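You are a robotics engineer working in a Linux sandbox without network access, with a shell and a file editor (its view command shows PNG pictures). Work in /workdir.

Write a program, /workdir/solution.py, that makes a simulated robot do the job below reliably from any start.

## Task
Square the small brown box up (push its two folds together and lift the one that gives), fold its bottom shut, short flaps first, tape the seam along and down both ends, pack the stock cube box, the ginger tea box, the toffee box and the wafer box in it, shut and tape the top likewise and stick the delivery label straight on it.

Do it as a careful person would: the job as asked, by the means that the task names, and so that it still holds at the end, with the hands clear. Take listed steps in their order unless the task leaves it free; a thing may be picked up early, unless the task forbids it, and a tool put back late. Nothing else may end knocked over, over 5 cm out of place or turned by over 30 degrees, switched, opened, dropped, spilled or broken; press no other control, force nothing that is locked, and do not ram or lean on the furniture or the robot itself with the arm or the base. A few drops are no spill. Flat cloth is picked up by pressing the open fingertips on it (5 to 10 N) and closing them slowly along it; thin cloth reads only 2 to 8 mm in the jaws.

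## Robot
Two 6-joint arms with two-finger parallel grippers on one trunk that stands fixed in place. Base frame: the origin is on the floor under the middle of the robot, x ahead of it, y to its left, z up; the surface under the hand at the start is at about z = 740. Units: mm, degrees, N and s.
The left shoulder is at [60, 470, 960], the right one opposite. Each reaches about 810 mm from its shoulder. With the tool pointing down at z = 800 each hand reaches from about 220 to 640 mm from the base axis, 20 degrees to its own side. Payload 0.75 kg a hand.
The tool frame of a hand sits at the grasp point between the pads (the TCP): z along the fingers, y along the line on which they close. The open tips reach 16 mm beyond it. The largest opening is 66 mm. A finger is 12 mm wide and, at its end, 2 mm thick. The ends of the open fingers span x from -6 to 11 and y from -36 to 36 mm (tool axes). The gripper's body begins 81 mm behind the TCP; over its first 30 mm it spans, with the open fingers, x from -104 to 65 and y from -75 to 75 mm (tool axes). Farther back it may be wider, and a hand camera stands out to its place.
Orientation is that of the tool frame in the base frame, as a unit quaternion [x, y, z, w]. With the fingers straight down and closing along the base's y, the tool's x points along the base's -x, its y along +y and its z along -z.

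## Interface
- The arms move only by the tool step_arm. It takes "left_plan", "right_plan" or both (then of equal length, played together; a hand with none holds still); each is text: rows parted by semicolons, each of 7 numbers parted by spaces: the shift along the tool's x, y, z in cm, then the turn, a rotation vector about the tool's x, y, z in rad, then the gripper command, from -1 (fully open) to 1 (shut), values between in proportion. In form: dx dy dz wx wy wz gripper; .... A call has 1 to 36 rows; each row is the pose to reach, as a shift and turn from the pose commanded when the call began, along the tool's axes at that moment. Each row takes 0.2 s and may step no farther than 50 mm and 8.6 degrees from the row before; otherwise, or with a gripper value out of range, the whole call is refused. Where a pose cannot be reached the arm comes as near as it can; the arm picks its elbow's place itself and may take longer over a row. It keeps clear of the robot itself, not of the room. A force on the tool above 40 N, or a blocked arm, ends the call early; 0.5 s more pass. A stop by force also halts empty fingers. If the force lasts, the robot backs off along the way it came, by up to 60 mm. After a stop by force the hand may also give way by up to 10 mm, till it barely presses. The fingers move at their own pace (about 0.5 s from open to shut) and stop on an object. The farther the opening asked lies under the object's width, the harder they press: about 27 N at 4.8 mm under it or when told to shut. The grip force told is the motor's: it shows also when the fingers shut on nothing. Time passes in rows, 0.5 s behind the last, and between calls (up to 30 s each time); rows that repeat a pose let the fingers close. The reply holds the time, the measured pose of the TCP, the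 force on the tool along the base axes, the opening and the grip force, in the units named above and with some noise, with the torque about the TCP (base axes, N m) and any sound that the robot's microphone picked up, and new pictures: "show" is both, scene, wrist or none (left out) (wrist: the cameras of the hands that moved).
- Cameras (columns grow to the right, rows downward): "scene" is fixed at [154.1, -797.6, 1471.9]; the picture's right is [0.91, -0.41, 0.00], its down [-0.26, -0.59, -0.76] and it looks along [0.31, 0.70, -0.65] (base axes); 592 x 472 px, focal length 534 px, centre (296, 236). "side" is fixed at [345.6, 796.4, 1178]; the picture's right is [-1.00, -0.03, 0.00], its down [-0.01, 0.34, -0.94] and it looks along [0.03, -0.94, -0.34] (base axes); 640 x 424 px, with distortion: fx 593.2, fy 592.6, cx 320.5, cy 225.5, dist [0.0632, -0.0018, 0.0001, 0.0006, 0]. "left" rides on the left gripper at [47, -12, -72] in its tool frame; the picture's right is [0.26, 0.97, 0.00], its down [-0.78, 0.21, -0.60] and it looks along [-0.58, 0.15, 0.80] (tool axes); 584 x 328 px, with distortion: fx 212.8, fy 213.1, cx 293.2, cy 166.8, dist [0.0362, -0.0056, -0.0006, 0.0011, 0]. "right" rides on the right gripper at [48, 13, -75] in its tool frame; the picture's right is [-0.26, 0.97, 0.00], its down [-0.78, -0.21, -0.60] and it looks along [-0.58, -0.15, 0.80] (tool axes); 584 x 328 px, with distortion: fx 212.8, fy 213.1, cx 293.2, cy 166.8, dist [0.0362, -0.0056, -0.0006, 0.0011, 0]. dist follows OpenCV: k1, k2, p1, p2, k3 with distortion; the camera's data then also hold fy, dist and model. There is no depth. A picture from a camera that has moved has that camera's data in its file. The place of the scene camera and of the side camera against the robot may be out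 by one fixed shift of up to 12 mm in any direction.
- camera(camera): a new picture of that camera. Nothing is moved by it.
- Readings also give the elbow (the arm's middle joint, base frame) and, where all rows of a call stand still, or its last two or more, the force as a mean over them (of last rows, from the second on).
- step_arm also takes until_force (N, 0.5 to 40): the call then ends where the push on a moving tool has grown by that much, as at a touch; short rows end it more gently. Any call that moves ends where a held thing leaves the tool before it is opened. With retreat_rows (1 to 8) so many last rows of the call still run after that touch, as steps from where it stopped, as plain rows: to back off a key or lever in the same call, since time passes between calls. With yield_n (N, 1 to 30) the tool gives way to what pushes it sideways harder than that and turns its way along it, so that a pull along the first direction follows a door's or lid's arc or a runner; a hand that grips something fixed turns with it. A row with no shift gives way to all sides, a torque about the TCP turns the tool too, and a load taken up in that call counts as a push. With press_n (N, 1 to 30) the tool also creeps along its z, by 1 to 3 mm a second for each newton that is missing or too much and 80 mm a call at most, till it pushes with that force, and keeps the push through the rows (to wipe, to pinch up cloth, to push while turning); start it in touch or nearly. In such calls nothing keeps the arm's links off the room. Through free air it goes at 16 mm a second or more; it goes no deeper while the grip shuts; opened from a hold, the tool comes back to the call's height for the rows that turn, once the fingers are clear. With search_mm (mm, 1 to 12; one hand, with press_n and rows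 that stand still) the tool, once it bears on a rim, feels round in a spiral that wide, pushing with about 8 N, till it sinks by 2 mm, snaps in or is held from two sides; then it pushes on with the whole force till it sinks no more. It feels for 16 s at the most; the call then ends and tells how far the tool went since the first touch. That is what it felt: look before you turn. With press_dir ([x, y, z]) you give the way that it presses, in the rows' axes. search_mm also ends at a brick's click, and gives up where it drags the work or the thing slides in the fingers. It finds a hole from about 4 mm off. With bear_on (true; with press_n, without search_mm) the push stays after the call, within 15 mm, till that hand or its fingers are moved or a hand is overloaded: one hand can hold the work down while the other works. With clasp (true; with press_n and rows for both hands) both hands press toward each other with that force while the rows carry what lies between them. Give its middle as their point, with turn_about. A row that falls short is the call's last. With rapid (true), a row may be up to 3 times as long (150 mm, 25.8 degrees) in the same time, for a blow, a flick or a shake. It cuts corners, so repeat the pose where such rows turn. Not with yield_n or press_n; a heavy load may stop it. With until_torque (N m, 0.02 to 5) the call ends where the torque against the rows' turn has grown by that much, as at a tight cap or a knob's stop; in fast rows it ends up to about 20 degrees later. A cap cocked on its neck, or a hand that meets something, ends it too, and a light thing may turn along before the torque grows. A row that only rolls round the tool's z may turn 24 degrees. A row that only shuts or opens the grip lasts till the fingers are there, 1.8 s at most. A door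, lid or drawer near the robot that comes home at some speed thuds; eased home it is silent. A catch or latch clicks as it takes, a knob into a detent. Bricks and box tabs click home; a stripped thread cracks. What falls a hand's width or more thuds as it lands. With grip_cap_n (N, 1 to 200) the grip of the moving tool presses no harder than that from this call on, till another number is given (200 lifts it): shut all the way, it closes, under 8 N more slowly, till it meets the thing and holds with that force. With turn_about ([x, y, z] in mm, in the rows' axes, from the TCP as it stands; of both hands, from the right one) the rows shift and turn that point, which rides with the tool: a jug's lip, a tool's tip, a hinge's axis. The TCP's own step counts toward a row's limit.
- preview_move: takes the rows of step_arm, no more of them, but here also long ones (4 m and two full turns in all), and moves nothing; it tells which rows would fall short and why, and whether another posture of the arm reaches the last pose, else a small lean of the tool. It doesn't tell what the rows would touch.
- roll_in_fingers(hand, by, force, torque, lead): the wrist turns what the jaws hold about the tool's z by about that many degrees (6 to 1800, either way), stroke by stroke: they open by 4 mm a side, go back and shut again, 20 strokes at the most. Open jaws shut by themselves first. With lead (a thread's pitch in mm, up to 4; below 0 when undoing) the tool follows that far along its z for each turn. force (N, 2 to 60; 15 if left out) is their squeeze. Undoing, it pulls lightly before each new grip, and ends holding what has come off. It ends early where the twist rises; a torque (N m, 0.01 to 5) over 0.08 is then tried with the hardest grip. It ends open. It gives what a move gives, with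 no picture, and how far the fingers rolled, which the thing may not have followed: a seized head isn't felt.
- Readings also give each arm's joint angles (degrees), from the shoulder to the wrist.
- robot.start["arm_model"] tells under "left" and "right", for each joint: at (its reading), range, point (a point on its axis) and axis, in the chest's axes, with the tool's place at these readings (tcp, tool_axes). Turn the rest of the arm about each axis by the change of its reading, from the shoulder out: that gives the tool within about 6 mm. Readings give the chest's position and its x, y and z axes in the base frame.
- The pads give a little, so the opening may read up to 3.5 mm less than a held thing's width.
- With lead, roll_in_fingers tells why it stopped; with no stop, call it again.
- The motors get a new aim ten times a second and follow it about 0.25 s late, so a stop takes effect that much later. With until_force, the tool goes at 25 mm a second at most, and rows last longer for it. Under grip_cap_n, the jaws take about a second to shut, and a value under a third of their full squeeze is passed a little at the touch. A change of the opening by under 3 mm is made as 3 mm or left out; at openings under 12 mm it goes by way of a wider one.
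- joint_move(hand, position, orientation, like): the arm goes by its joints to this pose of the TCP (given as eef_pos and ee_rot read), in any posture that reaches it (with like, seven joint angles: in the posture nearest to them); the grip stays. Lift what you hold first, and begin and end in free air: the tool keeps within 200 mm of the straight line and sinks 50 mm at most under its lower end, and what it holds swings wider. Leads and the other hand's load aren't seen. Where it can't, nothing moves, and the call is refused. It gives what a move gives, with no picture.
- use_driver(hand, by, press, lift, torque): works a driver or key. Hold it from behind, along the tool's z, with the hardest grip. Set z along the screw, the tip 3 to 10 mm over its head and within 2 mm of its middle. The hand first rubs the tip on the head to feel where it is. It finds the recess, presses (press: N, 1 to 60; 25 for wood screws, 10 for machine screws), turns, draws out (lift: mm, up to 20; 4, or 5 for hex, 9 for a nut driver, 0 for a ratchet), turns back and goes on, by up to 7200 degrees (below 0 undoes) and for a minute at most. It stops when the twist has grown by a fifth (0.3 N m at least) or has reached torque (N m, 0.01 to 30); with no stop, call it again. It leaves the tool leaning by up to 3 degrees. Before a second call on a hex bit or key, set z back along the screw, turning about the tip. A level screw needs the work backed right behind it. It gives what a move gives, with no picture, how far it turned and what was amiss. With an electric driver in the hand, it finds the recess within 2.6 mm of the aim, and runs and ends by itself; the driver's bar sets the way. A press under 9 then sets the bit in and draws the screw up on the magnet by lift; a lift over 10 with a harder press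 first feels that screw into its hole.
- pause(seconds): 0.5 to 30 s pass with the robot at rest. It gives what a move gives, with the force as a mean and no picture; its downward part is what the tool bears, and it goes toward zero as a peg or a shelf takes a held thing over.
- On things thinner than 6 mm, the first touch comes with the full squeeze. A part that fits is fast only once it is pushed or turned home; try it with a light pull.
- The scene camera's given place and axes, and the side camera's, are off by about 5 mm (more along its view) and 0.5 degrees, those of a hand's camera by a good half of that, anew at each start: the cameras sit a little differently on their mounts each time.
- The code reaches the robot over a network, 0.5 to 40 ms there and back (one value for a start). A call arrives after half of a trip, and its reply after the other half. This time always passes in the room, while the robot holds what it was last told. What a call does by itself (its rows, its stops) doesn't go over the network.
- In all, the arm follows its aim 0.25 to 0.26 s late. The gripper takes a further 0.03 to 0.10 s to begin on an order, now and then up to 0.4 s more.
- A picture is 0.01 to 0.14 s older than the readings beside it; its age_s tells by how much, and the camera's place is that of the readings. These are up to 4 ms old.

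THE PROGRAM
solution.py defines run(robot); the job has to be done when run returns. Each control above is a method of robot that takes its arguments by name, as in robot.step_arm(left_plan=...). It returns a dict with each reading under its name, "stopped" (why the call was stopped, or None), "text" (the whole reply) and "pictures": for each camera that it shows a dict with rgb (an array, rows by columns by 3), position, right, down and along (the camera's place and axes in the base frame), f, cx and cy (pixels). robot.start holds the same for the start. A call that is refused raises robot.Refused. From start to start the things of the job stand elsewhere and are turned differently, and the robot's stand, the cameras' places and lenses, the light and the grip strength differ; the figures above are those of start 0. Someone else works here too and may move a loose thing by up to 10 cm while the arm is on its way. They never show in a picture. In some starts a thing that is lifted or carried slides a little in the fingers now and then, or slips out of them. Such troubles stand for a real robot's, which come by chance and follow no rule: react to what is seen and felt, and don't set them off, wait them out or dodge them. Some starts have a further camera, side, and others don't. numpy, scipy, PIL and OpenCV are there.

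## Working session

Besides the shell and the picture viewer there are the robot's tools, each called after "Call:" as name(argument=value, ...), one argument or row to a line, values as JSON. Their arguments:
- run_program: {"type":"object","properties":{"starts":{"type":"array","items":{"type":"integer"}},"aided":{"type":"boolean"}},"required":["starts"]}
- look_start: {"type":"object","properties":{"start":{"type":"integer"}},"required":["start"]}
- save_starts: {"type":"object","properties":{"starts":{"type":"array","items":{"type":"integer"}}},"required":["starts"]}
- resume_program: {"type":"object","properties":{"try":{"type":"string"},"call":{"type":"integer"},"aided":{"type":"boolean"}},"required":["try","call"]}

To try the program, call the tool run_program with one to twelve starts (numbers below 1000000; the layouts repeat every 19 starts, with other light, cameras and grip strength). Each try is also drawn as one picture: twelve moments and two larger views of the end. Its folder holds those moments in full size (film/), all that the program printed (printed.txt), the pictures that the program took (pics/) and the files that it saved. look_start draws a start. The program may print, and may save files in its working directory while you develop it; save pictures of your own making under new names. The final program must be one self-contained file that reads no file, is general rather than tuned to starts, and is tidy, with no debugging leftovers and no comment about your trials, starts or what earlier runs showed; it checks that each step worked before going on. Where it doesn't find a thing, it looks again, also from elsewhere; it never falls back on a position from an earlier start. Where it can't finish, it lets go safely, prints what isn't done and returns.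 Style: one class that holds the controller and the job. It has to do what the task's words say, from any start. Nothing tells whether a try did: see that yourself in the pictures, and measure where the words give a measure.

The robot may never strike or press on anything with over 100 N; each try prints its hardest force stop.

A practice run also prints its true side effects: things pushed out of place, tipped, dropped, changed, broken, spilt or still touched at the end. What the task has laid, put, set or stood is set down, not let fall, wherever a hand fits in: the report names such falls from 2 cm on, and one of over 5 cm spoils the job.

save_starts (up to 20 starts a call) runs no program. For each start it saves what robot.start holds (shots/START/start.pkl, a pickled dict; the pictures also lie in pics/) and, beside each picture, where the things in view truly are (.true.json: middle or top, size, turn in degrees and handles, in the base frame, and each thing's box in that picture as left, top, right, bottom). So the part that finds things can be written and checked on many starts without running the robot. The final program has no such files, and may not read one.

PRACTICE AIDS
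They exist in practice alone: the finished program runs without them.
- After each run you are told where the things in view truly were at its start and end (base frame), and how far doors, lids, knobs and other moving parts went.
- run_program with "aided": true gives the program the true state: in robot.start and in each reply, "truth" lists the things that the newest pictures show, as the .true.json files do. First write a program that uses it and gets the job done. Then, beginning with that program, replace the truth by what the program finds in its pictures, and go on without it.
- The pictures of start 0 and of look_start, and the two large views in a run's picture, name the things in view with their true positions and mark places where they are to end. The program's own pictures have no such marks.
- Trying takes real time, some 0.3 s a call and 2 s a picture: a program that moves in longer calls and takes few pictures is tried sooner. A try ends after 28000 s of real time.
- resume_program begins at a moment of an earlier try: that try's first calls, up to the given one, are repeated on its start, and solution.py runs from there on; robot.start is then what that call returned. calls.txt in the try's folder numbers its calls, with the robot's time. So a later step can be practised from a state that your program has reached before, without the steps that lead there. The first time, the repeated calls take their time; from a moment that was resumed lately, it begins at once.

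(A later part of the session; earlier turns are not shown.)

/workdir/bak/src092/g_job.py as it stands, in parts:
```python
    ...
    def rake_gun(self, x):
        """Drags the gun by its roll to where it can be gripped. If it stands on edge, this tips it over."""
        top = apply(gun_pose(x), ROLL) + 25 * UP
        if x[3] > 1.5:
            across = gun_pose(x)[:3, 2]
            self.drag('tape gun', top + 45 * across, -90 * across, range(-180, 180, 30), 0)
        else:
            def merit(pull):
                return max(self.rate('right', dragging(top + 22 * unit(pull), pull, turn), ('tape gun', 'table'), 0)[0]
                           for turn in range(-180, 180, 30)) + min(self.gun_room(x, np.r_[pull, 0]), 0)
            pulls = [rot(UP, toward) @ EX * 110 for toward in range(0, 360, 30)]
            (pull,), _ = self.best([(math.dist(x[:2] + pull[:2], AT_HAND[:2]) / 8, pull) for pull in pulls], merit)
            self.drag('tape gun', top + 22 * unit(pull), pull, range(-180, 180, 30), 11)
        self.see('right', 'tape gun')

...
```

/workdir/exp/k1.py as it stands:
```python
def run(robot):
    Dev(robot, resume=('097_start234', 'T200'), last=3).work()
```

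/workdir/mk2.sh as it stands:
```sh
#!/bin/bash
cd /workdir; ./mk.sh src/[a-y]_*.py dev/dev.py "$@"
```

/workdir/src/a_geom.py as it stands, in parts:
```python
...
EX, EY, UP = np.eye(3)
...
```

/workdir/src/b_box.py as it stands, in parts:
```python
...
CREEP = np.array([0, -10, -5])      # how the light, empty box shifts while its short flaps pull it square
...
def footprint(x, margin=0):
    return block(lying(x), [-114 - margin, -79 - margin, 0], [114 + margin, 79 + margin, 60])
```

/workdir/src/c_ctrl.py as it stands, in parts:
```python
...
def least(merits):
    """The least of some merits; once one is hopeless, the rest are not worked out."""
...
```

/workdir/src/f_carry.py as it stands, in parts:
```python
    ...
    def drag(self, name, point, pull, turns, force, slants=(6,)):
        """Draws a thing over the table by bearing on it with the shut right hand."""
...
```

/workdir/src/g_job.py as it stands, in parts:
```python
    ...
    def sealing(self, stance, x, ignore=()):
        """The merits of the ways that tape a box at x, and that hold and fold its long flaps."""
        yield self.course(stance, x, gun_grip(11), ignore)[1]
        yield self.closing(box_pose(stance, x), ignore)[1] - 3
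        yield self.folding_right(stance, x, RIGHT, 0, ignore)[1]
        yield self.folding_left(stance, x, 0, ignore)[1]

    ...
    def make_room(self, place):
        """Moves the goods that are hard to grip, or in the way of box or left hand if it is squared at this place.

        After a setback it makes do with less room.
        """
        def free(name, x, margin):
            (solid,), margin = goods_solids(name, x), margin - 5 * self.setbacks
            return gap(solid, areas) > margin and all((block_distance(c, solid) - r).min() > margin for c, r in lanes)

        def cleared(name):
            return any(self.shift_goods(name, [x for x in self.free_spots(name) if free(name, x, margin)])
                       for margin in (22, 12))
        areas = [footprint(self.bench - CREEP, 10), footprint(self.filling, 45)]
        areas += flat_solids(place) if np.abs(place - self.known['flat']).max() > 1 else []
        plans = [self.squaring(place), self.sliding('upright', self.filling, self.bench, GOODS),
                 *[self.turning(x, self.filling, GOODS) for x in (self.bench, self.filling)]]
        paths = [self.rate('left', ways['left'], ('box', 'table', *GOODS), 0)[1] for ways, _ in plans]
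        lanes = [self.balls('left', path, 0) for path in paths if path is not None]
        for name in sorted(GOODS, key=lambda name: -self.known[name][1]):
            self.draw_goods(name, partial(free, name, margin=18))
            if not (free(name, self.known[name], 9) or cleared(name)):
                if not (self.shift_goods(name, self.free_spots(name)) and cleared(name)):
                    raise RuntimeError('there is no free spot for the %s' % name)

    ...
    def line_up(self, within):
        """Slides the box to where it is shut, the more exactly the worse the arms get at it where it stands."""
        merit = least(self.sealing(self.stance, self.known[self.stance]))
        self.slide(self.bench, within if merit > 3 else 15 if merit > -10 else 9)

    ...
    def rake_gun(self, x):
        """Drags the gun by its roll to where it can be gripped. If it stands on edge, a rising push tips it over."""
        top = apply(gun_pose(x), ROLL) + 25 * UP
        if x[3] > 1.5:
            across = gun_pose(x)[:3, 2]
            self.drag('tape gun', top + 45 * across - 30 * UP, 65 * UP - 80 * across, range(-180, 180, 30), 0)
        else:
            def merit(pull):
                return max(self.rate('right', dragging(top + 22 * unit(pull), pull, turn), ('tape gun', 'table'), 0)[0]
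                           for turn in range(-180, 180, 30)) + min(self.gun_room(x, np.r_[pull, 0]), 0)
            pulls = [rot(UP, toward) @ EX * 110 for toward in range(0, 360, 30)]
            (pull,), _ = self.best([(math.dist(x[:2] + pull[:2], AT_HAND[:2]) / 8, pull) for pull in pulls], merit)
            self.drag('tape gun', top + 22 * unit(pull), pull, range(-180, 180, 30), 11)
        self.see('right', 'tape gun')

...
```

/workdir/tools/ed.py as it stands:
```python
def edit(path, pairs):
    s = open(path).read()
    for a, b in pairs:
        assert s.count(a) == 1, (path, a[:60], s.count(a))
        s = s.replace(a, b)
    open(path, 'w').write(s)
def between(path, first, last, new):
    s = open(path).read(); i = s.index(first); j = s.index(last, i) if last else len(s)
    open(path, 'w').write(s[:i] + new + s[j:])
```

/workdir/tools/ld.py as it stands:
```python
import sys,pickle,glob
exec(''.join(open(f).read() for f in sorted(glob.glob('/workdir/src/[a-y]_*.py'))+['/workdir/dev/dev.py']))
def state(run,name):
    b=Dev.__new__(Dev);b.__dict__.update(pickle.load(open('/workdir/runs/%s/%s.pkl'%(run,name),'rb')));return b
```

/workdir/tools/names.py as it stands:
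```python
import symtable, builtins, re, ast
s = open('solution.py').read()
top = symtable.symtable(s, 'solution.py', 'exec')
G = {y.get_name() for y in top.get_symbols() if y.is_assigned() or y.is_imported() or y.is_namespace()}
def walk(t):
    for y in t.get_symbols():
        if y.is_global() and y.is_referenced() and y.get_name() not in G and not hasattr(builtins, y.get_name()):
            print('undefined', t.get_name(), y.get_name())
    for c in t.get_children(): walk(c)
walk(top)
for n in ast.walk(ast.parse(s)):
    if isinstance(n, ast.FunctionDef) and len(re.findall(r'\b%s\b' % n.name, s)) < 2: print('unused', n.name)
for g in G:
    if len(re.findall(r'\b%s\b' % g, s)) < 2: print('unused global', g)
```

```bash
cd /workdir && ./lg 098_start234 200 440 | cut -c1-170 | grep -E "SAW tape|red t|TROUBLE|TAPED|roll" | head -90
```

```text
SAW tape gun [482 -575 -4 2] error [9 -3 -1]
209 rake_gun/drag:1473 R [521 -539 915] e[0 1 -2] F[-1 1 -3] red t [473 -529 786] y12 t90
SAW tape gun [484 -530 13 2] error [11 -1 1]
213 rake_gun/drag:1472 R [530 -565 816] e[0 -1 5] F[1 -1 2] red t [472 -526 786] y14 t90
214 rake_gun/drag:1473 R [512 -484 916] e[0 1 -1] F[0 0 -4] red t [462 -486 786] y28 t90
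SAW tape gun [473 -487 28 2] error [11 -1 0]
218 rake_gun/drag:1472 R [528 -509 816] e[1 -1 6] F[2 0 3] red t [460 -481 786] y30 t90
219 rake_gun/drag:1473 R [488 -437 915] e[-1 0 -2] F[-1 0 -3] red t [441 -448 786] y44 t90
SAW tape gun [453 -451 43 3] error [12 -3 -1]
223 rake_gun/drag:1472 R [452 -388 808] e[2 2 4] F[2 1 4] red t [449 -459 786] y39 t90
224 rake_gun/drag:1473 R [506 -449 909] e[0 -1 -1] F[0 0 -3] red t [460 -470 786] y34 t90
SAW tape gun [452 -484 34 2] error [-8 -14 0]
228 rake_gun/drag:1472 R [509 -500 815] e[1 -1 5] F[2 -1 4] red t [458 -467 786] y35 t90
229 rake_gun/drag:1473 R [464 -433 916] e[1 0 -1] F[-1 0 -3] red t [438 -436 786] y48 t90
SAW tape gun [448 -438 48 2] error [10 -2 0]
233 rake_gun/drag:1472 R [508 -440 815] e[2 0 5] F[2 0 3] red t [434 -431 786] y50 t90
234 rake_gun/drag:1473 R [447 -387 915] e[0 0 -1] F[0 -1 -3] red t [406 -408 786] y63 t90
SAW tape gun [406 -431 63 2] error [0 -23 0]
TROUBLE 236 find what has fallen RuntimeError('the tape gun does not lie on its side') ['find_fallen:1927', 'find_gun:2050']
SAW tape gun [416 -410 63 3] error [10 -2 0]
243 rake_gun/drag:1472 R [395 -353 808] e[1 1 5] F[1 0 3] red t [417 -414 786] y59 t90
244 rake_gun/drag:1473 R [465 -391 908] e[0 -1 -1] F[0 0 -3] red t [446 -431 786] y47 t90
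SAW tape gun [457 -433 47 3] error [11 -2 0]
248 rake_gun/drag:1472 R [452 -371 808] e[1 1 5] F[2 1 2] red t [455 -440 786] y42 t90
249 rake_gun/drag:1473 R [509 -428 908] e[0 -1 -2] F[0 0 -2] red t [466 -449 786] y38 t90
SAW tape gun [481 -449 38 3] error [15 0 0]
253 rake_gun/drag:1472 R [486 -387 808] e[2 1 4] F[1 1 4] red t [472 -457 786] y34 t90
254 rake_gun/drag:1473 R [534 -452 908] e[0 -1 -1] F[0 0 -3] red t [509 -519 767] y49 t176
255 go_to_any/travel:1083 R [478 -498 1050] e[-1 -1 0] F[6 -1 2] w65.8 red t [507 -517 767] y49 t175
SAW tape gun [518 -519 50 1] error [11 -1 1]
257 reach/travel:1097 R [435 -591 879] e[2 1 3] F[1 -1 2] w43.7 red t [505 -516 768] y49 t174
SAW tape gun [521 -517 48 1] error [17 -1 -1]
260 reach/travel:1097 R [435 -587 878] e[1 0 2] F[2 -2 -1] w43.7 red t [505 -517 767] y48 t176
265 take/jaws:1425 R [433 -586 764] e[-1 1 -2] F[0 0 2] w22.2 g14 red t [503 -516 767] y49 t176
266 fetch_gun/draw:1462 R [434 -585 1010] e[0 1 -6] F[1 0 -9] w21.9 red t [451 -574 900] y52 t101
267 fetch_gun/draw:1462 R [514 -521 1029] e[0 0 -1] F[-6 0 -6] w21.9 red t [489 -491 920] y147 t100
268 fetch_gun/draw:1462 R [497 -503 996] e[1 0 0] F[6 0 -1] w21.9 red t [516 -480 888] y7 t70
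269 fetch_gun/draw:1462 R [322 -535 839] e[1 -1 2] F[1 -1 1] w21.9 red t [403 -500 800] y9 t13
270 fetch_gun/draw:1462 R [306 -538 775] e[1 -1 6] F[-2 1 20] w22.1 red t [391 -503 773] y10 t6
274 put/jaws:1442 R [303 -538 765] e[-2 -1 -4] F[1 0 3] w43.8 g0 red t [389 -505 769] y10 t0
SAW tape gun [399 -505 10 0] error [10 0 0]
SAW tape gun [399 -505 10 0] error [10 0 0]
285 fetch_gun/draw:1462 R [370 -612 765] e[-3 2 -2] F[-4 4 1] w21.8 red t [392 -574 769] y28 t0
286 reach/travel:1097 R [370 -613 765] e[-3 1 -2] F[-2 2 -2] w21.8 red t [392 -576 769] y28 t0
SAW tape gun [403 -577 28 0] error [10 0 0]
TAPED 1 True
TAPED 0 False
SAW tape gun [403 -578 28 0] error [10 -1 0]
SAW tape gun [403 -579 27 0] error [10 -2 -1]
319 take/jaws:1425 R [374 -615 764] e[0 -1 -2] F[0 -1 4] w22.1 g28 red t [394 -578 769] y28 t0
320 tape/take_gun:2100 R [358 -651 825] e[-1 0 1] F[-2 4 -2] w21.9 red t [395 -648 833] y-5 t59
321 tape/take_gun:2100 R [360 -664 885] e[-1 0 -2] F[0 1 -7] w21.9 red t [396 -663 893] y0 t78
322 reach/travel:1097 R [527 -452 1110] e[0 -1 -3] F[5 -2 -4] w21.8 red t [511 -415 1146] y67 t60
323 reach/travel:1097 R [490 -321 1146] e[2 0 -1] F[5 0 -3] w21.8 red t [473 -306 1101] y99 t94
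324 reach/travel:1097 R [477 -301 1147] e[1 1 -2] F[3 1 -3] w21.8 red t [464 -294 1101] y96 t97
325 reach/travel:1097 R [574 -300 1012] e[0 -1 -1] F[-6 1 -3] w21.8 red t [541 -279 976] y133 t94
327 reach/travel:1097 R [479 -302 1148] e[2 0 -1] F[6 1 -3] w21.8 red t [465 -295 1101] y96 t97
328 reach/travel:1097 R [487 -308 1150] e[-1 0 -2] F[-4 0 -5] w21.8 red t [469 -293 1105] y104 t94
329 reach/travel:1097 R [409 -558 1183] e[1 1 0] F[-3 4 -6] w21.8 red t [397 -534 1234] y48 t62
330 reach/travel:1097 R [360 -664 888] e[0 0 1] F[0 -2 -3] w21.8 red t [402 -657 894] y8 t80
331 put_back/put:1438 R [360 -589 768] e[2 -2 2] F[0 -2 -1] w21.9 red t [401 -581 771] y-13 t2
332 put/settle:1439 R [359 -587 767] e[1 0 1] F[1 -2 1] w21.9 red t [400 -579 771] y-13 t2
333 put_back/put:1440 R [375 -614 766] e[0 0 0] F[-2 2 -1] w21.9 red t [400 -575 770] y27 t2
334 put/jaws:1442 R [374 -615 766] e[0 -1 0] F[-3 1 2] w43.8 g0 red t [400 -576 769] y27 t0
SAW tape gun [411 -579 26 0] error [11 -3 -1]
SAW tape gun [410 -579 26 0] error [10 -3 -1]
345 take/jaws:1425 R [380 -615 765] e[-1 -2 -1] F[0 -1 4] w22.1 g29 red t [401 -578 769] y27 t0
346 tape/take_gun:2100 R [363 -651 825] e[-2 0 0] F[-4 4 -2] w21.8 red t [400 -647 832] y-6 t59
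347 tape/take_gun:2100 R [364 -662 884] e[-1 1 -3] F[0 1 -6] w21.8 red t [401 -660 892] y-1 t79
348 reach/travel:1097 R [592 -385 1132] e[1 1 -3] F[6 -1 -4] w21.8 red t [567 -354 1171] y80 t66
349 reach/travel:1097 R [477 -306 1136] e[1 0 -3] F[4 1 -3] w21.8 red t [463 -300 1090] y102 t93
350 reach/travel:1097 R [468 -299 1160] e[1 0 -2] F[5 2 -1] w21.8 red t [450 -277 1119] y102 t95
351 reach/travel:1097 R [572 -301 1014] e[-2 0 0] F[-5 1 -3] w21.8 red t [541 -280 977] y133 t94
353 reach/travel:1097 R [487 -339 1128] e[0 1 -1] F[6 1 -3] w21.8 red t [472 -336 1082] y96 t91
354 reach/travel:1097 R [530 -368 1225] e[0 -1 -3] F[-4 2 -6] w21.8 red t [498 -322 1222] y106 t84
355 reach/travel:1097 R [469 -576 1323] e[1 1 1] F[0 1 -3] w21.8 red t [462 -579 1372] y-21 t91
356 reach/travel:1097 R [365 -663 888] e[0 1 1] F[1 0 -2] w21.8 red t [402 -657 895] y3 t79
357 put_back/put:1438 R [367 -587 767] e[1 0 2] F[0 -1 -1] w21.9 red t [403 -579 770] y-14 t1
359 put_back/put:1440 R [381 -613 767] e[1 1 1] F[-4 2 0] w21.9 red t [402 -577 770] y25 t1
TROUBLE 361 shut and tape its bottom RuntimeError('the tape gun keeps slipping') ['seal:2211', 'tape:2151']
TAPED 1 True
TAPED 0 False
SAW tape gun [413 -580 26 0] error [11 -2 0]
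SAW tape gun [412 -581 25 0] error [10 -3 -1]
395 take/jaws:1425 R [382 -616 766] e[-1 -1 0] F[0 -1 4] w21.9 g28 red t [403 -579 769] y26 t0
396 tape/take_gun:2100 R [367 -651 825] e[0 0 1] F[-2 4 -3] w21.8 red t [403 -647 832] y-7 t59
397 tape/take_gun:2100 R [366 -664 884] e[-1 0 -3] F[-1 1 -6] w21.8 red t [402 -662 892] y-3 t78
398 reach/travel:1097 R [452 -420 1161] e[1 -1 -4] F[0 -1 -8] w21.8 red t [450 -397 1205] y35 t64
399 reach/travel:1097 R [492 -308 1222] e[2 0 -5] F[5 0 -2] w21.8 red t [454 -272 1202] y123 t88
400 reach/travel:1097 R [495 -329 1177] e[1 0 -2] F[3 1 -4] w21.8 red t [488 -324 1133] y82 t101
```

```bash
cd /workdir && python3 - <<'E'
exec(open('tools/ed.py').read())
edit('src/g_job.py',[
("If it stands on edge, a rising push tips it over.","If it stands on edge, this tips it over."),
("""            self.drag('tape gun', top + 45 * across - 30 * UP, 65 * UP - 80 * across, range(-180, 180, 30), 0)
""","""            self.drag('tape gun', top + 29 * UP - 9 * across, -85 * across, range(-180, 180, 30), 10)
"""),
])
E
./mk2.sh exp/k1.py; wc -l /tmp/dry6b.txt; grep -E "ERR|retry" /tmp/dry6b.txt | cut -c1-400
```

```text
120 /tmp/dry6b.txt
207/17 t1157 n375 p73 cpu34 | bench [355 -130 -34]; drag 130 [100 0]->[484 -182 -105]; sto->[310 200]; drag -130 [-100 0]->[411 -186 -93]; drag:1471 r m-999; retry0 square the box: the right hand cannot get at its work ['square:1727', 'lay_out:1723', 'drag:1471']; slide-turn_over; l tof[0 -9 1]
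263/16 t552 n173 p38 cpu46 | bench [385 -130 -34]; fill [400 -235 6]; r sto[609 -97 61 0 -24 -23 -1]; slide-line_up; slide-turn_over; drag:1471 r m-105(e6 c-21); retry0 pack 1 of the goods: the right hand cannot get at its work ['pack:1888', 'next_goods:1871', 'shift_goods:59']; drag:1471 r m-104(e6 c-21); retry1 pack 1 of the goods: the right hand cannot get at its work ['pack:1888', 'next_goods:
```

Call:
resume_program(
  try="097_start234",
  call=200,
  aided=true,
)

```text
start 234: the program ran to its end; ended at 859 s after 111 calls; force stops 0; side effects: none; picture: runs/099_start234/film.png
truly, at the start (base frame, mm): small brown box middle [357.0, -196.0, 742.0], turned -115.0 degrees; stock cube box middle [252.0, 14.0, 755.0], turned 0.0 degrees; small brown box inside top [316.0, -177.0, 818.0], turned -115.0 degrees; ginger tea box middle [346.0, 243.0, 760.0], turned 15.0 degrees; toffee box middle [355.0, -10.0, 756.0], turned -8.0 degrees; wafer box middle [325.0, 135.0, 759.0], turned 126.0 degrees; delivery label middle [493.0, 44.0, 815.0], turned -73.0 degrees; small brown box back top flap middle [374.0, -369.0, 751.0], turned to 0.0 degrees (shut 90.0, open 0.0); small brown box front top flap middle [437.0, -233.0, 742.0], turned to 0.0 degrees (shut 90.0, open 0.0); small brown box left top flap middle [448.0, -200.0, 748.0], turned to 0.0 degrees (shut 90.0, open 0.0); small brown box back wall middle [293.0, -332.0, 751.0], turned to 178.0 degrees (shut 90.0, open 0.0); label feeder middle [518.0, 51.0, 777.0], turned -73.0 degrees; small brown box left wall middle [371.0, -164.0, 748.0], turned to 2.0 degrees (shut 90.0, open 0.0); leaflet middle [728.0, -222.0, 873.0], turned -97.0 degrees; red tape gun middle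 [394.0, -575.0, 769.0], turned 27.0 degrees; small brown box left bottom flap middle [294.0, -128.0, 748.0], turned to 0.0 degrees (shut 90.0, open 0.0)
truly, at the end (base frame, mm): small brown box middle [374.0, -54.0, 866.0], turned 143.0 degrees; stock cube box middle [438.0, 166.0, 755.0], turned 105.0 degrees; small brown box inside top [327.0, -115.0, 911.0], turned 143.0 degrees; ginger tea box middle [346.0, 243.0, 760.0], turned 15.0 degrees; toffee box middle [482.0, 278.0, 756.0], turned 60.0 degrees; wafer box middle [325.0, 135.0, 759.0], turned 126.0 degrees; delivery label middle [493.0, 44.0, 815.0], turned -73.0 degrees; small brown box right wall middle [238.0, -48.0, 866.0], turned to 89.7 degrees (shut 90.0, open 0.0); small brown box front bottom flap middle [351.0, -85.0, 917.0], turned to 90.3 degrees (shut 90.0, open 0.0); small brown box right bottom flap middle [268.0, -71.0, 913.0], turned to 90.0 degrees (shut 90.0, open 0.0); small brown box left bottom flap middle [386.0, -160.0, 913.0], turned to 90.0 degrees (shut 90.0, open 0.0); small brown box back bottom flap middle [303.0, -146.0, 917.0], turned to 90.2 degrees (shut 90.0, open 0.0); small brown box right top flap middle [238.0, -48.0, 782.0], turned to 0.0 degrees (shut 90.0, open 0.0); small brown box front top flap middle [373.0, -55.0, 778.0], turned to 0.6 degrees (shut 90.0, open 0.0); small brown box back wall middle [280.0, -176.0, 866.0], turned to 90.3 degrees (shut 90.0, open 0.0); label feeder middle [518.0, 51.0, 777.0], turned -73.0 degrees
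truly, parts that move: small brown box back top flap turns from 90 (shut) to 0 (open) degrees: 0 at the start, 0 to 1.1 on the way, 0.4 at the end; small brown box front top flap turns from 90 (shut) to 0 (open) degrees: 0 at the start, -0.2 to 1.4 on the way, 0.6 at the end; small brown box left top flap turns from 90 (shut) to 0 (open) degrees: 0 at the start, 0 to 0 on the way, -0 at the end; small brown box back wall turns from 90 (shut) to 0 (open) degrees: 178 at the start, 90.3 to 178 on the way, 90.3 at the end; small brown box left wall turns from 90 (shut) to 0 (open) degrees: 2 at the start, 2 to 89.7 on the way, 89.7 at the end; small brown box left bottom flap turns from 90 (shut) to 0 (open) degrees: 0 at the start, 0 to 90 on the way, 90 at the end; small brown box front bottom flap turns from 90 (shut) to 0 (open) degrees: 90.3 at the start, 90.3 to 90.3 on the way, 90.3 at the end; small brown box right bottom flap turns from 90 (shut) to 0 (open) degrees: 90 at the start, 90 to 90 on the way, 90 at the end
The box is packed, taped and labelled.
```

```bash
cd /workdir && cp bak/final092.py solution.py; ./lg 099_start234 200 440 | cut -c1-160 | grep -E "SAW tape|rake|fetch|TROUBLE|TAPED|roll" | head -50; grep "^263" /tmp/dry6b.txt | cut -c400-1200; grep -E "^(32[5-7]|35[1-3]) " runs/098_start234/log.txt | cut -c1-140; grep "SAW inverted" runs/098_start234/log.txt
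```

```text
SAW tape gun [483 -576 -4 2] error [10 -4 -1]
208 rake_gun/drag:1472 R [520 -568 872] e[0 -1 2] F[1 0 2]
215 rake_gun/drag:1473 R [525 -481 909] e[-1 1 -1] F[0 0 -3] red t [489 -527 786] y12 t90
SAW tape gun [501 -528 12 2] error [12 -1 0]
219 rake_gun/drag:1472 R [536 -509 874] e[1 1 4] F[2 0 1]
225 rake_gun/drag:1473 R [517 -425 908] e[0 1 -2] F[-1 0 -3] red t [478 -474 769] y20 t0
SAW tape gun [489 -476 20 0] error [11 -2 0]
SAW tape gun [488 -475 20 0] error [10 -1 0]
236 fetch_gun/draw:1462 R [374 -612 767] e[1 2 0] F[4 0 -1] w21.8 red t [396 -574 769] y27 t0
SAW tape gun [406 -577 27 0] error [11 0 0]
TAPED 1 True
TAPED 0 False
SAW tape gun [406 -577 27 0] error [11 0 0]
SAW tape gun [405 -579 27 0] error [10 -2 0]
278 tape/roll:2109 R [574 -301 952] e[0 1 2] F[1 1 -3] w21.9 phi 149 t91 roller [124 -4 23] fk [135 2 19] box [-11 -4 0]
279 roll_on/roll:2109 R [563 -298 951] e[7 -11 1] F[11 -5 -6] w21.9 phi 148 t91 roller [115 -7 19] fk [126 2 15] box [-11 -4 0]
280 roll_on/roll:2109 R [567 -300 966] e[4 -6 -1] F[1 0 -7] w22.1 phi 156 t91 roller [112 -8 58] fk [122 2 54] box [-11 -4 0]
281 tape/roll:2109 R [484 -229 1106] e[2 0 -4] F[6 0 -4] w21.9 phi 108 t90 roller [95 -7 79] fk [106 1 76] box [-11 -4 0]
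283 land/roll:2109 R [413 -173 1109] e[1 -1 12] F[4 2 3] w21.9 phi 95 t91 roller [41 -5 66] fk [55 6 64] box [-11 -4 0]
285 tape/roll:2109 R [298 -82 1108] e[2 -3 12] F[1 -4 5] w21.9 phi 97 t90 roller [-110 -8 66] fk [-94 6 65] box [-11 -4 0]
286 tape/roll:2109 R [148 22 1078] e[2 -1 -1] F[2 -5 -5] w21.9 phi 48 t92 roller [-137 -11 55] fk [-125 0 59] box [-11 -4 0]
287 tape/roll:2109 R [95 81 975] e[0 -1 0] F[2 -4 -3] w21.9 phi 7 t90 roller [-139 -12 54] fk [-129 -1 59] box [-11 -4 0]
289 roll_on/roll:2109 R [100 72 965] e[-12 3 -1] F[-7 9 -6] w21.9 small [374 -54 866] y143 t90 phi 8 t90 roller [-130 -9 42] fk [-121 0 47] box [-2 -5 0]
290 roll_on/roll:2109 R [103 72 942] e[-9 2 3] F[-5 4 -2] w21.9 phi 10 t91 roller [-130 -8 12] fk [-120 1 18] box [-2 -5 0]
291 seal/tape/cut/<genexpr>/roll:2109 R [182 4 1037] e[-2 1 -1] F[-2 6 -5] w22.2 phi 61 t91 roller [-137 -8 -2] fk [-117 1 3] box [-2 -5 0]
292 seal/tape/cut/<genexpr>/roll:2109 R [181 2 1037] e[-6 2 -1] F[-4 6 -4] w22.2 box [-2 -5 0]
293 tape/roll:2109 R [155 25 1079] e[1 -1 -4] F[1 1 -7] w22.2 phi 60 t91 roller [-171 -12 40] fk [-150 -1 45] box [-2 -5 0]
TAPED 1 True
TAPED 0 True
TAPED -1 True
:1871', 'shift_goods:59']; retry2 pack 1 of the goods: the right hand cannot get at its work ['pack:1888', 'next_goods:1871', 'shift_goods:59']; retry3 pack 1 of the goods: the right hand cannot get at its work ['pack:1888', 'next_goods:1871', 'shift_goods:59']; retry4 pack 1 of the goods: the right hand cannot get at its work ['pack:1888', 'next_goods:1871', 'shift_goods:59']; ERR; order 
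325 seal/tape/take_gun/reach/travel:1097 t=877 | R [574 -300 1012] e[-0 -1 -1] F[-6 1 -3] w21.8 | | red t [541 -279 976] y133 t94
327 seal/tape/put_back/put/reach/travel:1097 t=888 | R [479 -302 1148] e[2 -0 -1] F[6 1 -3] w21.8 | | red t [465 -295 1101] y96 t97
351 seal/tape/take_gun/reach/travel:1097 t=970 | R [572 -301 1014] e[-2 -0 0] F[-5 1 -3] w21.8 | | red t [541 -280 977] y133 t94
353 seal/tape/put_back/put/reach/travel:1097 t=980 | R [487 -339 1128] e[-0 1 -1] F[6 1 -3] w21.8 | | red t [472 -336 1082] y96 t91
SAW inverted [331 -114 -40 0 90 92 90 93] error [11 -4 -1]
SAW inverted [332 -113 -39 1 90 90 90 92] error [11 -4 0]
SAW inverted [330 -110 -38 1 90 90 90 90] error [10 -1 1]
SAW inverted [331 -110 -38 0 88 90 90 89] error [10 -1 1]
```

```bash
cd /workdir && python3 - <<'E'
exec(open('tools/ed.py').read())
edit('src/g_job.py',[
("top + 29 * UP - 9 * across","top + 29 * UP - 14 * across"),
("""        merit = least(self.sealing(self.stance, self.known[self.stance]))
""","""        merit = least(self.sealing(self.stance, self.known[self.stance])) - 10 * self.setbacks
"""),
("areas = [footprint(self.bench - CREEP, 10), footprint(self.filling, 45)]","areas = [footprint(self.bench - CREEP, 10), footprint(self.filling, 45), footprint(self.filling + 120 * EX, 45)]"),
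])
E
timeout 570 python3 tools/dry6.py seeds 263 92 | cut -c1-900; grep -o "sto\[6[0-9]* [-0-9]*\|waf\[[56][0-9]* [-0-9]*" /tmp/dry6b.txt | tr '\n' ' '; grep -c HIT /tmp/dry6b.txt; grep -o "HIT [^;]*\|ARMS [^;]*\|[a-z_]*:[0-9]* [lr] m-[0-9]*([^;]*" /tmp/dry6b.txt | sed -E 's/:[0-9]+//' | awk '{print $1,$2}' | sort | uniq -c | sort -rn
```

```text
263/16 t1170 n387 p76 cpu68 | bench [385 -130 -34]; fill [400 -235 6]; r sto[569 -17 86 0 -24 -23 -1]; slide-line_up; slide-turn_over; l sto[529 63 61 0 24 -28 -1]; l sto[0 -17 -1]; take_gun:2101 r m0(e13 c9)
92/16 t1210 n403 p77 cpu68 | bench [385 -130 -34]; fill [400 -235 6]; r sto[573 -94 -98 0 0 23 -1]; sto->False; sto->[338 0]; sto->[383 200]; slide-line_up; slide-turn_over; take_gun:2101 r m0(e13 c9)
waf[527 -28 sto[609 -97 waf[523 3 waf[577 -47 waf[506 -17 4
      6 HIT turn_over
      4 plan r
      2 drag r
      1 turn_over r
      1 take_gun r
      1 put r
      1 HIT take_gun
      1 HIT put
      1 HIT clasp
```

```bash
cd /workdir && python3 tools/names.py; awk 'length>120' src/*.py; grep -n "OVER\b" src/*.py | head; diff -rq src bak/src092; cat mk.sh; wc -l src/*.py solution.py
```

```text
unused run
unused __init__
unused global run
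unused global OVER
Files src/b_box.py and bak/src092/b_box.py differ
Files src/b_ways.py and bak/src092/b_ways.py differ
Files src/c_ctrl.py and bak/src092/c_ctrl.py differ
Files src/g_job.py and bak/src092/g_job.py differ
#!/bin/bash
cat "$@" > /workdir/solution.py && python3 -m py_compile /workdir/solution.py && rm -rf /workdir/__pycache__
   212 src/a_geom.py
    42 src/b_box.py
   102 src/b_see.py
   129 src/b_things.py
   239 src/b_ways.py
   395 src/c_ctrl.py
   123 src/d_look.py
   156 src/e_find.py
   176 src/f_carry.py
   792 src/g_job.py
     4 src/z_run.py
  2338 solution.py
  4708 total
```

```bash
cd /workdir && diff -ru bak/src092 src | head -500
```

```text
diff -ru bak/src092/b_box.py src/b_box.py
--- bak/src092/b_box.py	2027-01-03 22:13:03.181810705 +0000
+++ src/b_box.py	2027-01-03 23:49:57.115231182 +0000
@@ -2,10 +2,9 @@
 # ------------------------------------------------------------------ the box
 
 FAR, LEFT, NEAR, RIGHT = range(4)
-OVER = pose(R=rot(EY, 180))
 BOX_HEIGHT = {'inverted': 866.3, 'upright': 792.5}
 TOP = 53.5
-BENCH, FILLING = np.array([355., -130, -31]), np.array([370., -235, 0])
+SQUARING, BENCH, FILLING = np.array([[385., -230, -85], [355, -130, -31], [370, -235, 0]])
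 CREEP = np.array([0, -10, -5])      # how the light, empty box shifts while its short flaps pull it square
 
 
diff -ru bak/src092/b_ways.py src/b_ways.py
--- bak/src092/b_ways.py	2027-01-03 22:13:03.181908485 +0000
+++ src/b_ways.py	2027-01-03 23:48:22.596136856 +0000
@@ -159,7 +159,7 @@
     return dict(come=[(136, 70, 146), (134, 20, 150)],
                 up=[(131, 20, 150), (111, 20, 150), (111, 58, 157)],
                 over=[(112, 86, 140), (105, 80, 108)],
-                start=[(104, 77, 100), (104, 51, 94), (56, 51, 94)],
+                start=[(104, 77, 100), (97, 66, 97), (94, 51, 94), (56, 51, 94)],
                 along=[(-92, 51, 94)],
                 round=[(-108, 58, 94, askew / 2), *[(-128, 66, a, askew) for a in (84, 70, 56)],
                        (-127, 65, 28), (-129, 62, *first)],
diff -ru bak/src092/c_ctrl.py src/c_ctrl.py
--- bak/src092/c_ctrl.py	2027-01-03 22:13:03.181789405 +0000
+++ src/c_ctrl.py	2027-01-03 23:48:22.596650127 +0000
@@ -9,6 +9,8 @@
 SHIFTING_GRIPS = [(abs(pitch) / 8 + abs(roll) / 1.5, pitch, roll, side) for pitch in (0, 12, -12, 24, -24, 36)
                   for roll in (0, 9, -9, 17, -17, 23, -23, 28, -28) for side in (1, -1)]
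 LEVEL_GRIPS = [grip for grip in SHIFTING_GRIPS if abs(grip[2]) < 12]
+GUN_LIFTS = [(abs(aside - 76) / 10 - turn / 8 + nearer / 15, aside, turn, nearer)
+             for aside in (76, 60) for turn in (0, -20, -40, -50, -60) for nearer in (0, 50, 100)]
 
 
 def least(merits):
diff -ru bak/src092/g_job.py src/g_job.py
--- bak/src092/g_job.py	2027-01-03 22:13:03.181928395 +0000
+++ src/g_job.py	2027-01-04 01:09:25.891068153 +0000
@@ -87,31 +87,45 @@
         (self.bench,), _ = self.best(shifts, lambda x: least(for_shutting(x)))
 
     def choose_drag(self):
-        """Where to press on the flat carton and how to draw it so that it can be squared and stood up."""
-        def merits(along, pull):
-            x = dragged(flat, along, pull)
+        """Where to press on the flat carton and how to draw it so that it can be squared and stood up.
+
+        If no single pull does that, it is drawn toward the place that suits best.
+        """
+        def clearances(x, pull):
             yield 3 * (apply(lying(x), [[-140, -127, 0], [180, -127, 0]])[:, 0].min() - STAND - 8 * pull.any())
             if pull.any():
                 yield 3 * (gap(flat_solids(x)[0], fixed) - min(room, 20)) + 30
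                 yield 3 * (x[0] - min(flat[0], self.table[0] + 105)) + 30
+
+        def merits(along, pull):
+            x = dragged(flat, along, pull)
+            yield from clearances(x, pull)
             yield self.standing(squared(x), GOODS)[1] + 6
             yield self.squaring(x, GOODS)[1] + (2 if pull.any() else 8)
+
+        def nearness(along, pull):
+            x = dragged(flat, along, pull)
+            return min(0, *clearances(x, pull)) - np.linalg.norm((x - SQUARING) * [1, 1, 5]) / 4
         fixed, flat = self.obstacles(('box', 'stand', 'shoulders', *GOODS)), self.known['flat']
         room = gap(flat_solids(flat)[0], fixed)
         drags = [(4 + far / 20, along, rot(UP, toward) @ EX * far)
                  for along in (-130, 0, 130) for far in (40, 70, 100) for toward in range(0, 360, 45)]
-        return self.best([(0, 0, 0 * EX)] + drags, lambda *o: least(merits(*o)))[0]
+        drag, merit = self.best([(0, 0, 0 * EX)] + drags, lambda *o: least(merits(*o)))
+        return drag if merit > -12 else self.best(drags, nearness)[0]
 
     def make_room(self, place):
-        """Moves the goods that are hard to grip, or in the way of box or left hand if it is squared at this place."""
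+        """Moves the goods that are hard to grip, or in the way of box or left hand if it is squared at this place.
+
+        After a setback it makes do with less room.
+        """
         def free(name, x, margin):
-            solid, = goods_solids(name, x)
+            (solid,), margin = goods_solids(name, x), margin - 5 * self.setbacks
             return gap(solid, areas) > margin and all((block_distance(c, solid) - r).min() > margin for c, r in lanes)
 
         def cleared(name):
             return any(self.shift_goods(name, [x for x in self.free_spots(name) if free(name, x, margin)])
                        for margin in (22, 12))
-        areas = [footprint(self.bench - CREEP, 10), footprint(self.filling, 45)]
+        areas = [footprint(self.bench - CREEP, 10), footprint(self.filling, 45), footprint(self.filling + 120 * EX, 45)]
         areas += flat_solids(place) if np.abs(place - self.known['flat']).max() > 1 else []
         plans = [self.squaring(place), self.sliding('upright', self.filling, self.bench, GOODS),
                  *[self.turning(x, self.filling, GOODS) for x in (self.bench, self.filling)]]
@@ -126,7 +140,7 @@
     def lay_out(self):
         """Clears the work place, and draws the flat carton to where both hands get at it."""
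         self.choose_places()
-        for _ in range(4):
+        for _ in range(6):
             flat = self.see('right', 'flat')
             along, pull = self.choose_drag()
             self.make_room(dragged(flat, along, pull))
@@ -372,7 +386,7 @@
 
     def line_up(self, within):
         """Slides the box to where it is shut, the more exactly the worse the arms get at it where it stands."""
-        merit = least(self.sealing(self.stance, self.known[self.stance]))
+        merit = least(self.sealing(self.stance, self.known[self.stance])) - 10 * self.setbacks
         self.slide(self.bench, within if merit > 3 else 15 if merit > -10 else 9)
 
     def fold_in(self):
@@ -444,10 +458,11 @@
     def find_gun(self):
         """Finds the gun, and brings it to its place if it has fallen or lies where it cannot be taken for taping."""
         def merit(x):
-            return self.rate('right', descent(gun_pose(x) @ gun_grip(15)), ('tape gun', 'table'), 44)[0]
+            return self.choose('right', partial(gun_picking, x, 15), GUN_LIFTS, ('tape gun', 'table'), 44)[1]
         x = self.see('right', 'tape gun')
         if self.gun_home is None or 'tape gun' not in self.dropped and np.abs(x - self.gun_home).max() > 35:
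-            shifts = [(11 + ahead / 20 + turn / 3, x + [ahead, 0, turn, 0]) for ahead in (0, 30) for turn in (0, 9, 16)]
+            shifts = [(11 + abs(ahead) / 20 + abs(turn) / 3, x + [ahead, 0, turn, 0])
+                      for ahead in (0, 30, -30) for turn in (0, 9, 16, 22, -12)]
             (self.gun_home,), _ = self.best([(0, x)] + shifts, merit)
         for _ in range(6):
             x = self.known['tape gun']
@@ -457,6 +472,8 @@
             self.dropped['tape gun'] = 'right'
             if not self.fetch_gun(x, away):
                 self.rake_gun(x)
+        if self.known['tape gun'][3] > .5:
+            raise RuntimeError('the tape gun does not lie on its side')
         self.dropped.pop('tape gun', None)
 
     def fetch_gun(self, x, away):
@@ -468,7 +485,7 @@
         hanging = [(abs(along - 70) / 5 + abs(slant) / 5 + abs(around) / 90, AT_HAND, along, slant, turn, around)
                    for along in (70, 90, 45) for slant in (0, 20, -20)
                    for turn in (0, 180) for around in (0, 360, -360)]
-        free = x[3] < .5 and abs(away[2]) < 50 and self.gun_room(x, away) > -5
+        free = x[3] < .5 and abs(away[2]) < 115 and self.gun_room(x, away) > -5
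         means = (free, gun_drawing, drawing, 100), (x[3] < 1.5, gun_hanging, hanging, 15)
         for suits, script, options, force in means:
             if suits and self.choose('right', partial(way, script), options, ('tape gun', 'table'), 44)[1] > -12:
@@ -486,7 +503,7 @@
         top = apply(gun_pose(x), ROLL) + 25 * UP
         if x[3] > 1.5:
             across = gun_pose(x)[:3, 2]
-            self.drag('tape gun', top + 45 * across, -90 * across, range(-180, 180, 30), 0)
+            self.drag('tape gun', top + 29 * UP - 14 * across, -85 * across, range(-180, 180, 30), 10)
         else:
             def merit(pull):
                 return max(self.rate('right', dragging(top + 22 * unit(pull), pull, turn), ('tape gun', 'table'), 0)[0]
@@ -501,9 +518,7 @@
         course = partial(self.course, self.stance, self.known[self.stance])
         self.find_gun()
         costs = {slant: 38 - slant - course(gun_grip(slant))[1] for slant in (15, 11, 7)}
-        options = [(cost + abs(aside - 76) / 10 - turn / 8 + nearer / 15, slant, aside, turn, nearer)
-                   for slant, cost in costs.items() for aside in (76, 60)
-                   for turn in (0, -20, -40) for nearer in (0, 50, 100)]
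+        options = [(costs[slant] + cost, slant, *lift) for slant in costs for cost, *lift in GUN_LIFTS]
         self.take('right', 'tape gun', lambda *o: gun_picking(self.known['tape gun'], *o), options, 22, 44, 100)
         G = gun_pose(self.known['tape gun'])
         self.grip = inv(G) @ self.aim('right') @ pose((inv(self.aim('right')) @ self.at('right'))[:3, 3] * [1, 0, 1])
@@ -525,7 +540,7 @@
         return np.clip(4.7 * (self.reading['right_width'] - width), 0, 18)
 
     def roll_on(self, steps, width):
-        """Feels for an end of the box with the roller and rolls along it, again and harder till the tape takes."""
+        """Rolls along an end of the box, again and harder till the tape takes, and gives where the roller met it."""
         before, (x, *first), (_, *last) = steps
         end = np.sign(x)
         for harder in (0, 3, 6):
@@ -535,9 +550,18 @@
             wall, _, z = apply(inv(self.box()) @ gun, ROLLER)
             aim = wall - end * (11 + harder)
             if 'rip' in self.roll([(aim, z + 5, *first[1:]), (aim, *last)], 4, pried) and taken or harder == 6:
-                return
+                return wall
             self.roll([(before[0] + 5 * end, *last), (before[0] + 5 * end, *first)], 8, pried)
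 
+    def land(self, steps, width):
+        """Sets the roller on the seam and rolls it on, again and farther in if it catches behind the flaps' ends."""
+        *down, last = steps
+        for farther in (0, 12, 24):
+            self.roll([*[(x - farther, *rest) for x, *rest in down], last])
+            if self.pried(width) < 6:
+                return
+        raise RuntimeError('the roller has caught on the box')
+
     def cut(self, steps, width):
         """Tips the blade onto the tape, deeper each time until it snaps, and tells whether it did."""
         return any('snap' in self.roll([(x + deeper, *rest) for x, *rest in steps], 6, self.pried(width))
@@ -553,11 +577,12 @@
             raise RuntimeError('the tape gun keeps slipping')
         steps, width = taping_steps(self.stance, self.grip), self.reading['right_width']
         self.roll(steps['come'], mm=10)
-        self.roll_on(steps['up'], width)
+        farther = .7 * np.clip(self.roll_on(steps['up'], width) - 126, -10, 5)
+        self.note(self.stance, np.r_[apply(self.box(), farther * EX)[:2], self.known[self.stance][2:]])
         self.roll(steps['over'])
         self.see_gun(again=True)
         steps = taping_steps(self.stance, self.grip)
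-        self.roll(steps['start'])
+        self.land(steps['start'], width)
         aside, _ = self.choose('left', partial(holding_aside, self.aim('left'), self.box()),
                                [(turn / 2, turn) for turn in range(0, 33, 8)], ('box',))
         self.move({'left': aside[1:]}, mm=10)
@@ -744,15 +769,21 @@
             print('Could not %s: %s.' % (what, trouble))
             return False
 
+    def recover(self):
+        """Clears the hands and looks for what has fallen. That may fall again, so each look begins with empty hands."""
+        for _ in range(4):
+            if self.attempt('let go', self.let_go) and self.attempt('find what has fallen', self.find_fallen):
+                return
+        self.attempt('let go', self.let_go)
+
     def work(self):
-        """Does the steps in their order. After a setback it clears the hands and tries that step again."""
+        """Does the steps in their order. After a setback it recovers and tries that step again."""
         steps = self.steps()
         for k, (what, step) in enumerate(steps):
             for self.setbacks in range(5):
                 if self.attempt(what, step):
                     break
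-                for remedy in (('let go', self.let_go), ('find what has fallen', self.find_fallen)):
-                    self.attempt(*remedy) or self.attempt(*remedy)
+                self.recover()
             else:
                 self.opening['left'], self.pinch = OPEN, None
                 self.attempt('let go', self.let_go)
```

```bash
cd /workdir && cat tools/dry4.py | head -60; time python3 tools/dry4.py 2>&1 | tail -30
```

```text
# dry4.py starts...: the whole job, kinematic only
import sys,os
os.environ['OMP_NUM_THREADS']=os.environ['OPENBLAS_NUM_THREADS']='1'
exec(open('/workdir/tools/ld.py').read())
LAY=pickle.load(open('/workdir/tools/layouts.pkl','rb'))
class Dry(Packer):
    def __init__(s,st):
        class R:
            class Refused(Exception):pass
            start=pickle.load(open('/workdir/shots/%d/start.pkl'%st,'rb'))
        Packer.__init__(s,R);s.st=st;s.out=[];s.n=0;s.pics=0
    def call(s,control,**a):
        r=dict(s.reading);r['text']='clock';r['stopped']=None;n=0;s.n+=1;s.heard='rip snap'
        for h in SIDE:
            r[h+'_joint angles']=np.insert(np.degrees(s.wanted[h]),2,0)
            if h+'_plan' in a:
                f=sys._getframe(4);r[h+'_width']=s.opening[h] or (f.f_locals['width'] if f.f_code.co_name=='take' else r[h+'_width'] if h in s.holding else 2.4)
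                A=np.array([[0]*7]+[[float(v) for v in x.split()] for x in a[h+'_plan'].split(';')]);n=len(A)
                Rr=Rotation.from_rotvec(A[:,3:6]);d=np.linalg.norm(np.diff(A[:,:3],axis=0),axis=1).max()*10;t=np.degrees((Rr[:-1].inv()*Rr[1:]).magnitude()).max()
                if d>50 or t>8.6: s.out.append('STEP %s %.0f %.1f %s'%(h,d,t,f.f_code.co_name))
        r['clock']+=.2*n+.3;s.reading=r;return r
    def play(s,paths,**o):
        for h,p in paths.items():
            if not len(p):continue
            if len(paths)==1:
                g=s.arm_gap(h,np.array(p)).min()
                if g<float(os.environ.get('G',-9)):s.out.append('ARMS %s %.0f'%(s.caller(),g))
            ig=('box','table','arm',sys._getframe(2).f_locals.get('name'),sys._getframe(3).f_locals.get('name'));c=s.clearance(h,np.array(p),ig,max(s.opening[h],s.reading[h+'_width']*(h in s.holding))).min()
            if c<0 and not s.caller().startswith('peel'):s.out.append('HIT %s %s %.0f'%(s.caller(),min((n for n in s.solids if n not in ig),key=lambda n:s.clearance(h,np.array(p),[m for m in s.solids if m!=n]+['table','arm']).min())[:6],c))
        return Packer.play(s,paths,**o)
    def caller(s):
        f=sys._getframe(2)
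        while f.f_code.co_name in('move','together','both','reach','travel','jaws','settle'):f=f.f_back
        return '%s:%d'%(f.f_code.co_name,f.f_lineno)
    def survey(s):
        for n,x in LAY[s.st].items(): s.note(n,np.r_[x,0] if n=='tape gun' else x)
        s.table={9:(250,490),0:(245,435),16:(300,335),18:(245,400),2:(215,395),6:(222,390),13:(210,340),15:(210,400)}.get(s.st,(210,440))
    def picture(s,h):
        s.pics+=1;return dict(hand=h,joints=s.joints(h))
    def spot(s,v,name,*a,**k):return [s.known[name]]
    def fit(s,views,name,*a):return s.known[name],True
    def taped(s,end,looks=3):
        try:Packer.taped(s,end)
        except KeyError:return sys._getframe(1).f_code.co_name!='turn_over'
    def sliding(s,*a):
        if len(a)==3 and sys._getframe(3).f_code.co_name!='fold_short_flaps':s.out.append('slide-'+sys._getframe(3).f_code.co_name)
        return Packer.sliding(s,*a)
    def log(s,*a):pass
    def in_box(s,n):return np.ones((9,3))
    def search(s,v,m,g,st):return g[0]
    def cover(s,*a):return 0
    def unmoved(s,*a):s.pics+=1;return True
    def see_gun(s,**k):s.pics+=1
    def reach(s,hand,poses,ignore=(),*a):
        m,p=s.rate(hand,poses,ignore,*a)
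        if m<float(os.environ.get('M',5)):s.out.append('%s %s m%.0f'%(s.caller(),hand[0],m)+('(e%.0f c%.0f)'%(s.ease(p),s.clearance(hand,p,(*ignore,'arm'),*a).min()) if p is not None else ''))
        Packer.reach(s,hand,poses,ignore,*a)
    def shift_goods(s,name,*a):
        ok=Packer.shift_goods(s,name,*a);sys._getframe(1).f_code.co_name!='next_goods' and s.out.append('%s->%s'%(name[:3],ok and fmt(s.known[name][:2])));return ok
    def take(s,h,name,*a):
0 t1124 n370 p72 cpu31 | bench [355 -130 -34]; drag 130 [-28 28]->[466 -245 -54]; tof->[463 40]; slide-turn_over
1 t1069 n339 p67 cpu23 | bench [355 -130 -34]; slide-turn_over
2 t1197 n399 p77 cpu29 | bench [355 -130 -34]; drag -130 [0 100]->[368 -175 -107]; gin->[265 80]; l sto[-12 9 1]; sto->[400 160]; r waf[490 -17 -96 0 12 28 -1]; l waf[-24 17 -1]; waf->[490 240]; slide-turn_over
3 t1105 n354 p69 cpu28 | bench [355 -130 -34]; fill [355 -220 0]; slide-turn_over; l sto[12 -9 -1]
4 t1127 n359 p69 cpu33 | bench [345 -130 -37]; fill [370 -205 0]; slide-turn_over
5 t1135 n366 p71 cpu29 | bench [355 -130 -34]; fill [355 -220 0]; sto->[490 240]; slide-turn_over
6 t1182 n386 p74 cpu31 | bench [355 -130 -37]; drag 130 [100 0]->[374 -252 -92]; sto->[445 160]; tof->[490 280]; slide-turn_over
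7 t1121 n364 p71 cpu25 | bench [355 -130 -34]; sto->[355 120]; slide-turn_over
8 t1166 n385 p75 cpu26 | bench [355 -130 -34]; l tof[0 9 1]; tof->[490 280]; sto->[400 120]; slide-turn_over; slide-peel
9 t1091 n349 p69 cpu22 | bench [355 -130 -34]; sto->[288 80]; slide-turn_over
10 t1061 n335 p67 cpu24 | bench [355 -130 -34]; fill [370 -220 0]; slide-turn_over
11 t1127 n371 p73 cpu50 | bench [355 -130 -34]; fill [355 -175 -6]; drag 130 [49 -49]->[391 -209 -91]; gin->[490 320]; r tap[376 -496 3 0 0 0 180]; slide-turn_over
12 t1063 n337 p67 cpu23 | bench [355 -130 -34]; fill [370 -220 0]; sto->[265 80]; slide-turn_over
13 t1144 n369 p72 cpu28 | bench [355 -130 -34]; drag -130 [-71 71]->[347 -242 -95]; tof->[490 0]; sto->[400 120]; slide-turn_over
14 t1073 n347 p68 cpu46 | fill [355 -220 -6]; take_gun:2101 r m-1(e19 c28); l tof[24 9 -1]
15 t1133 n370 p72 cpu26 | bench [355 -130 -34]; fill [370 -220 0]; drag -130 [70 0]->[338 -267 -85]; sto->[265 80]; tof->[490 120]; slide-turn_over
16 t1206 n389 p75 cpu66 | bench [385 -130 -34]; fill [400 -235 6]; waf->[383 200]; r sto[533 33 -9 0 -24 23 -1]; slide-line_up; slide-turn_over; put:1435 r m3(e5 c2); take_gun:2101 r m0(e13 c9)
17 t1122 n368 p72 cpu26 | bench [355 -130 -34]; drag -130 [-71 71]->[373 -147 -111]; tof->[310 240]; sto->[490 280]; slide-turn_over
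18 t1047 n335 p67 cpu19 | bench [355 -130 -34]; sto->[328 80]; slide-turn_over
real	5m9.184s
user	9m53.125s
sys	0m1.454s
```

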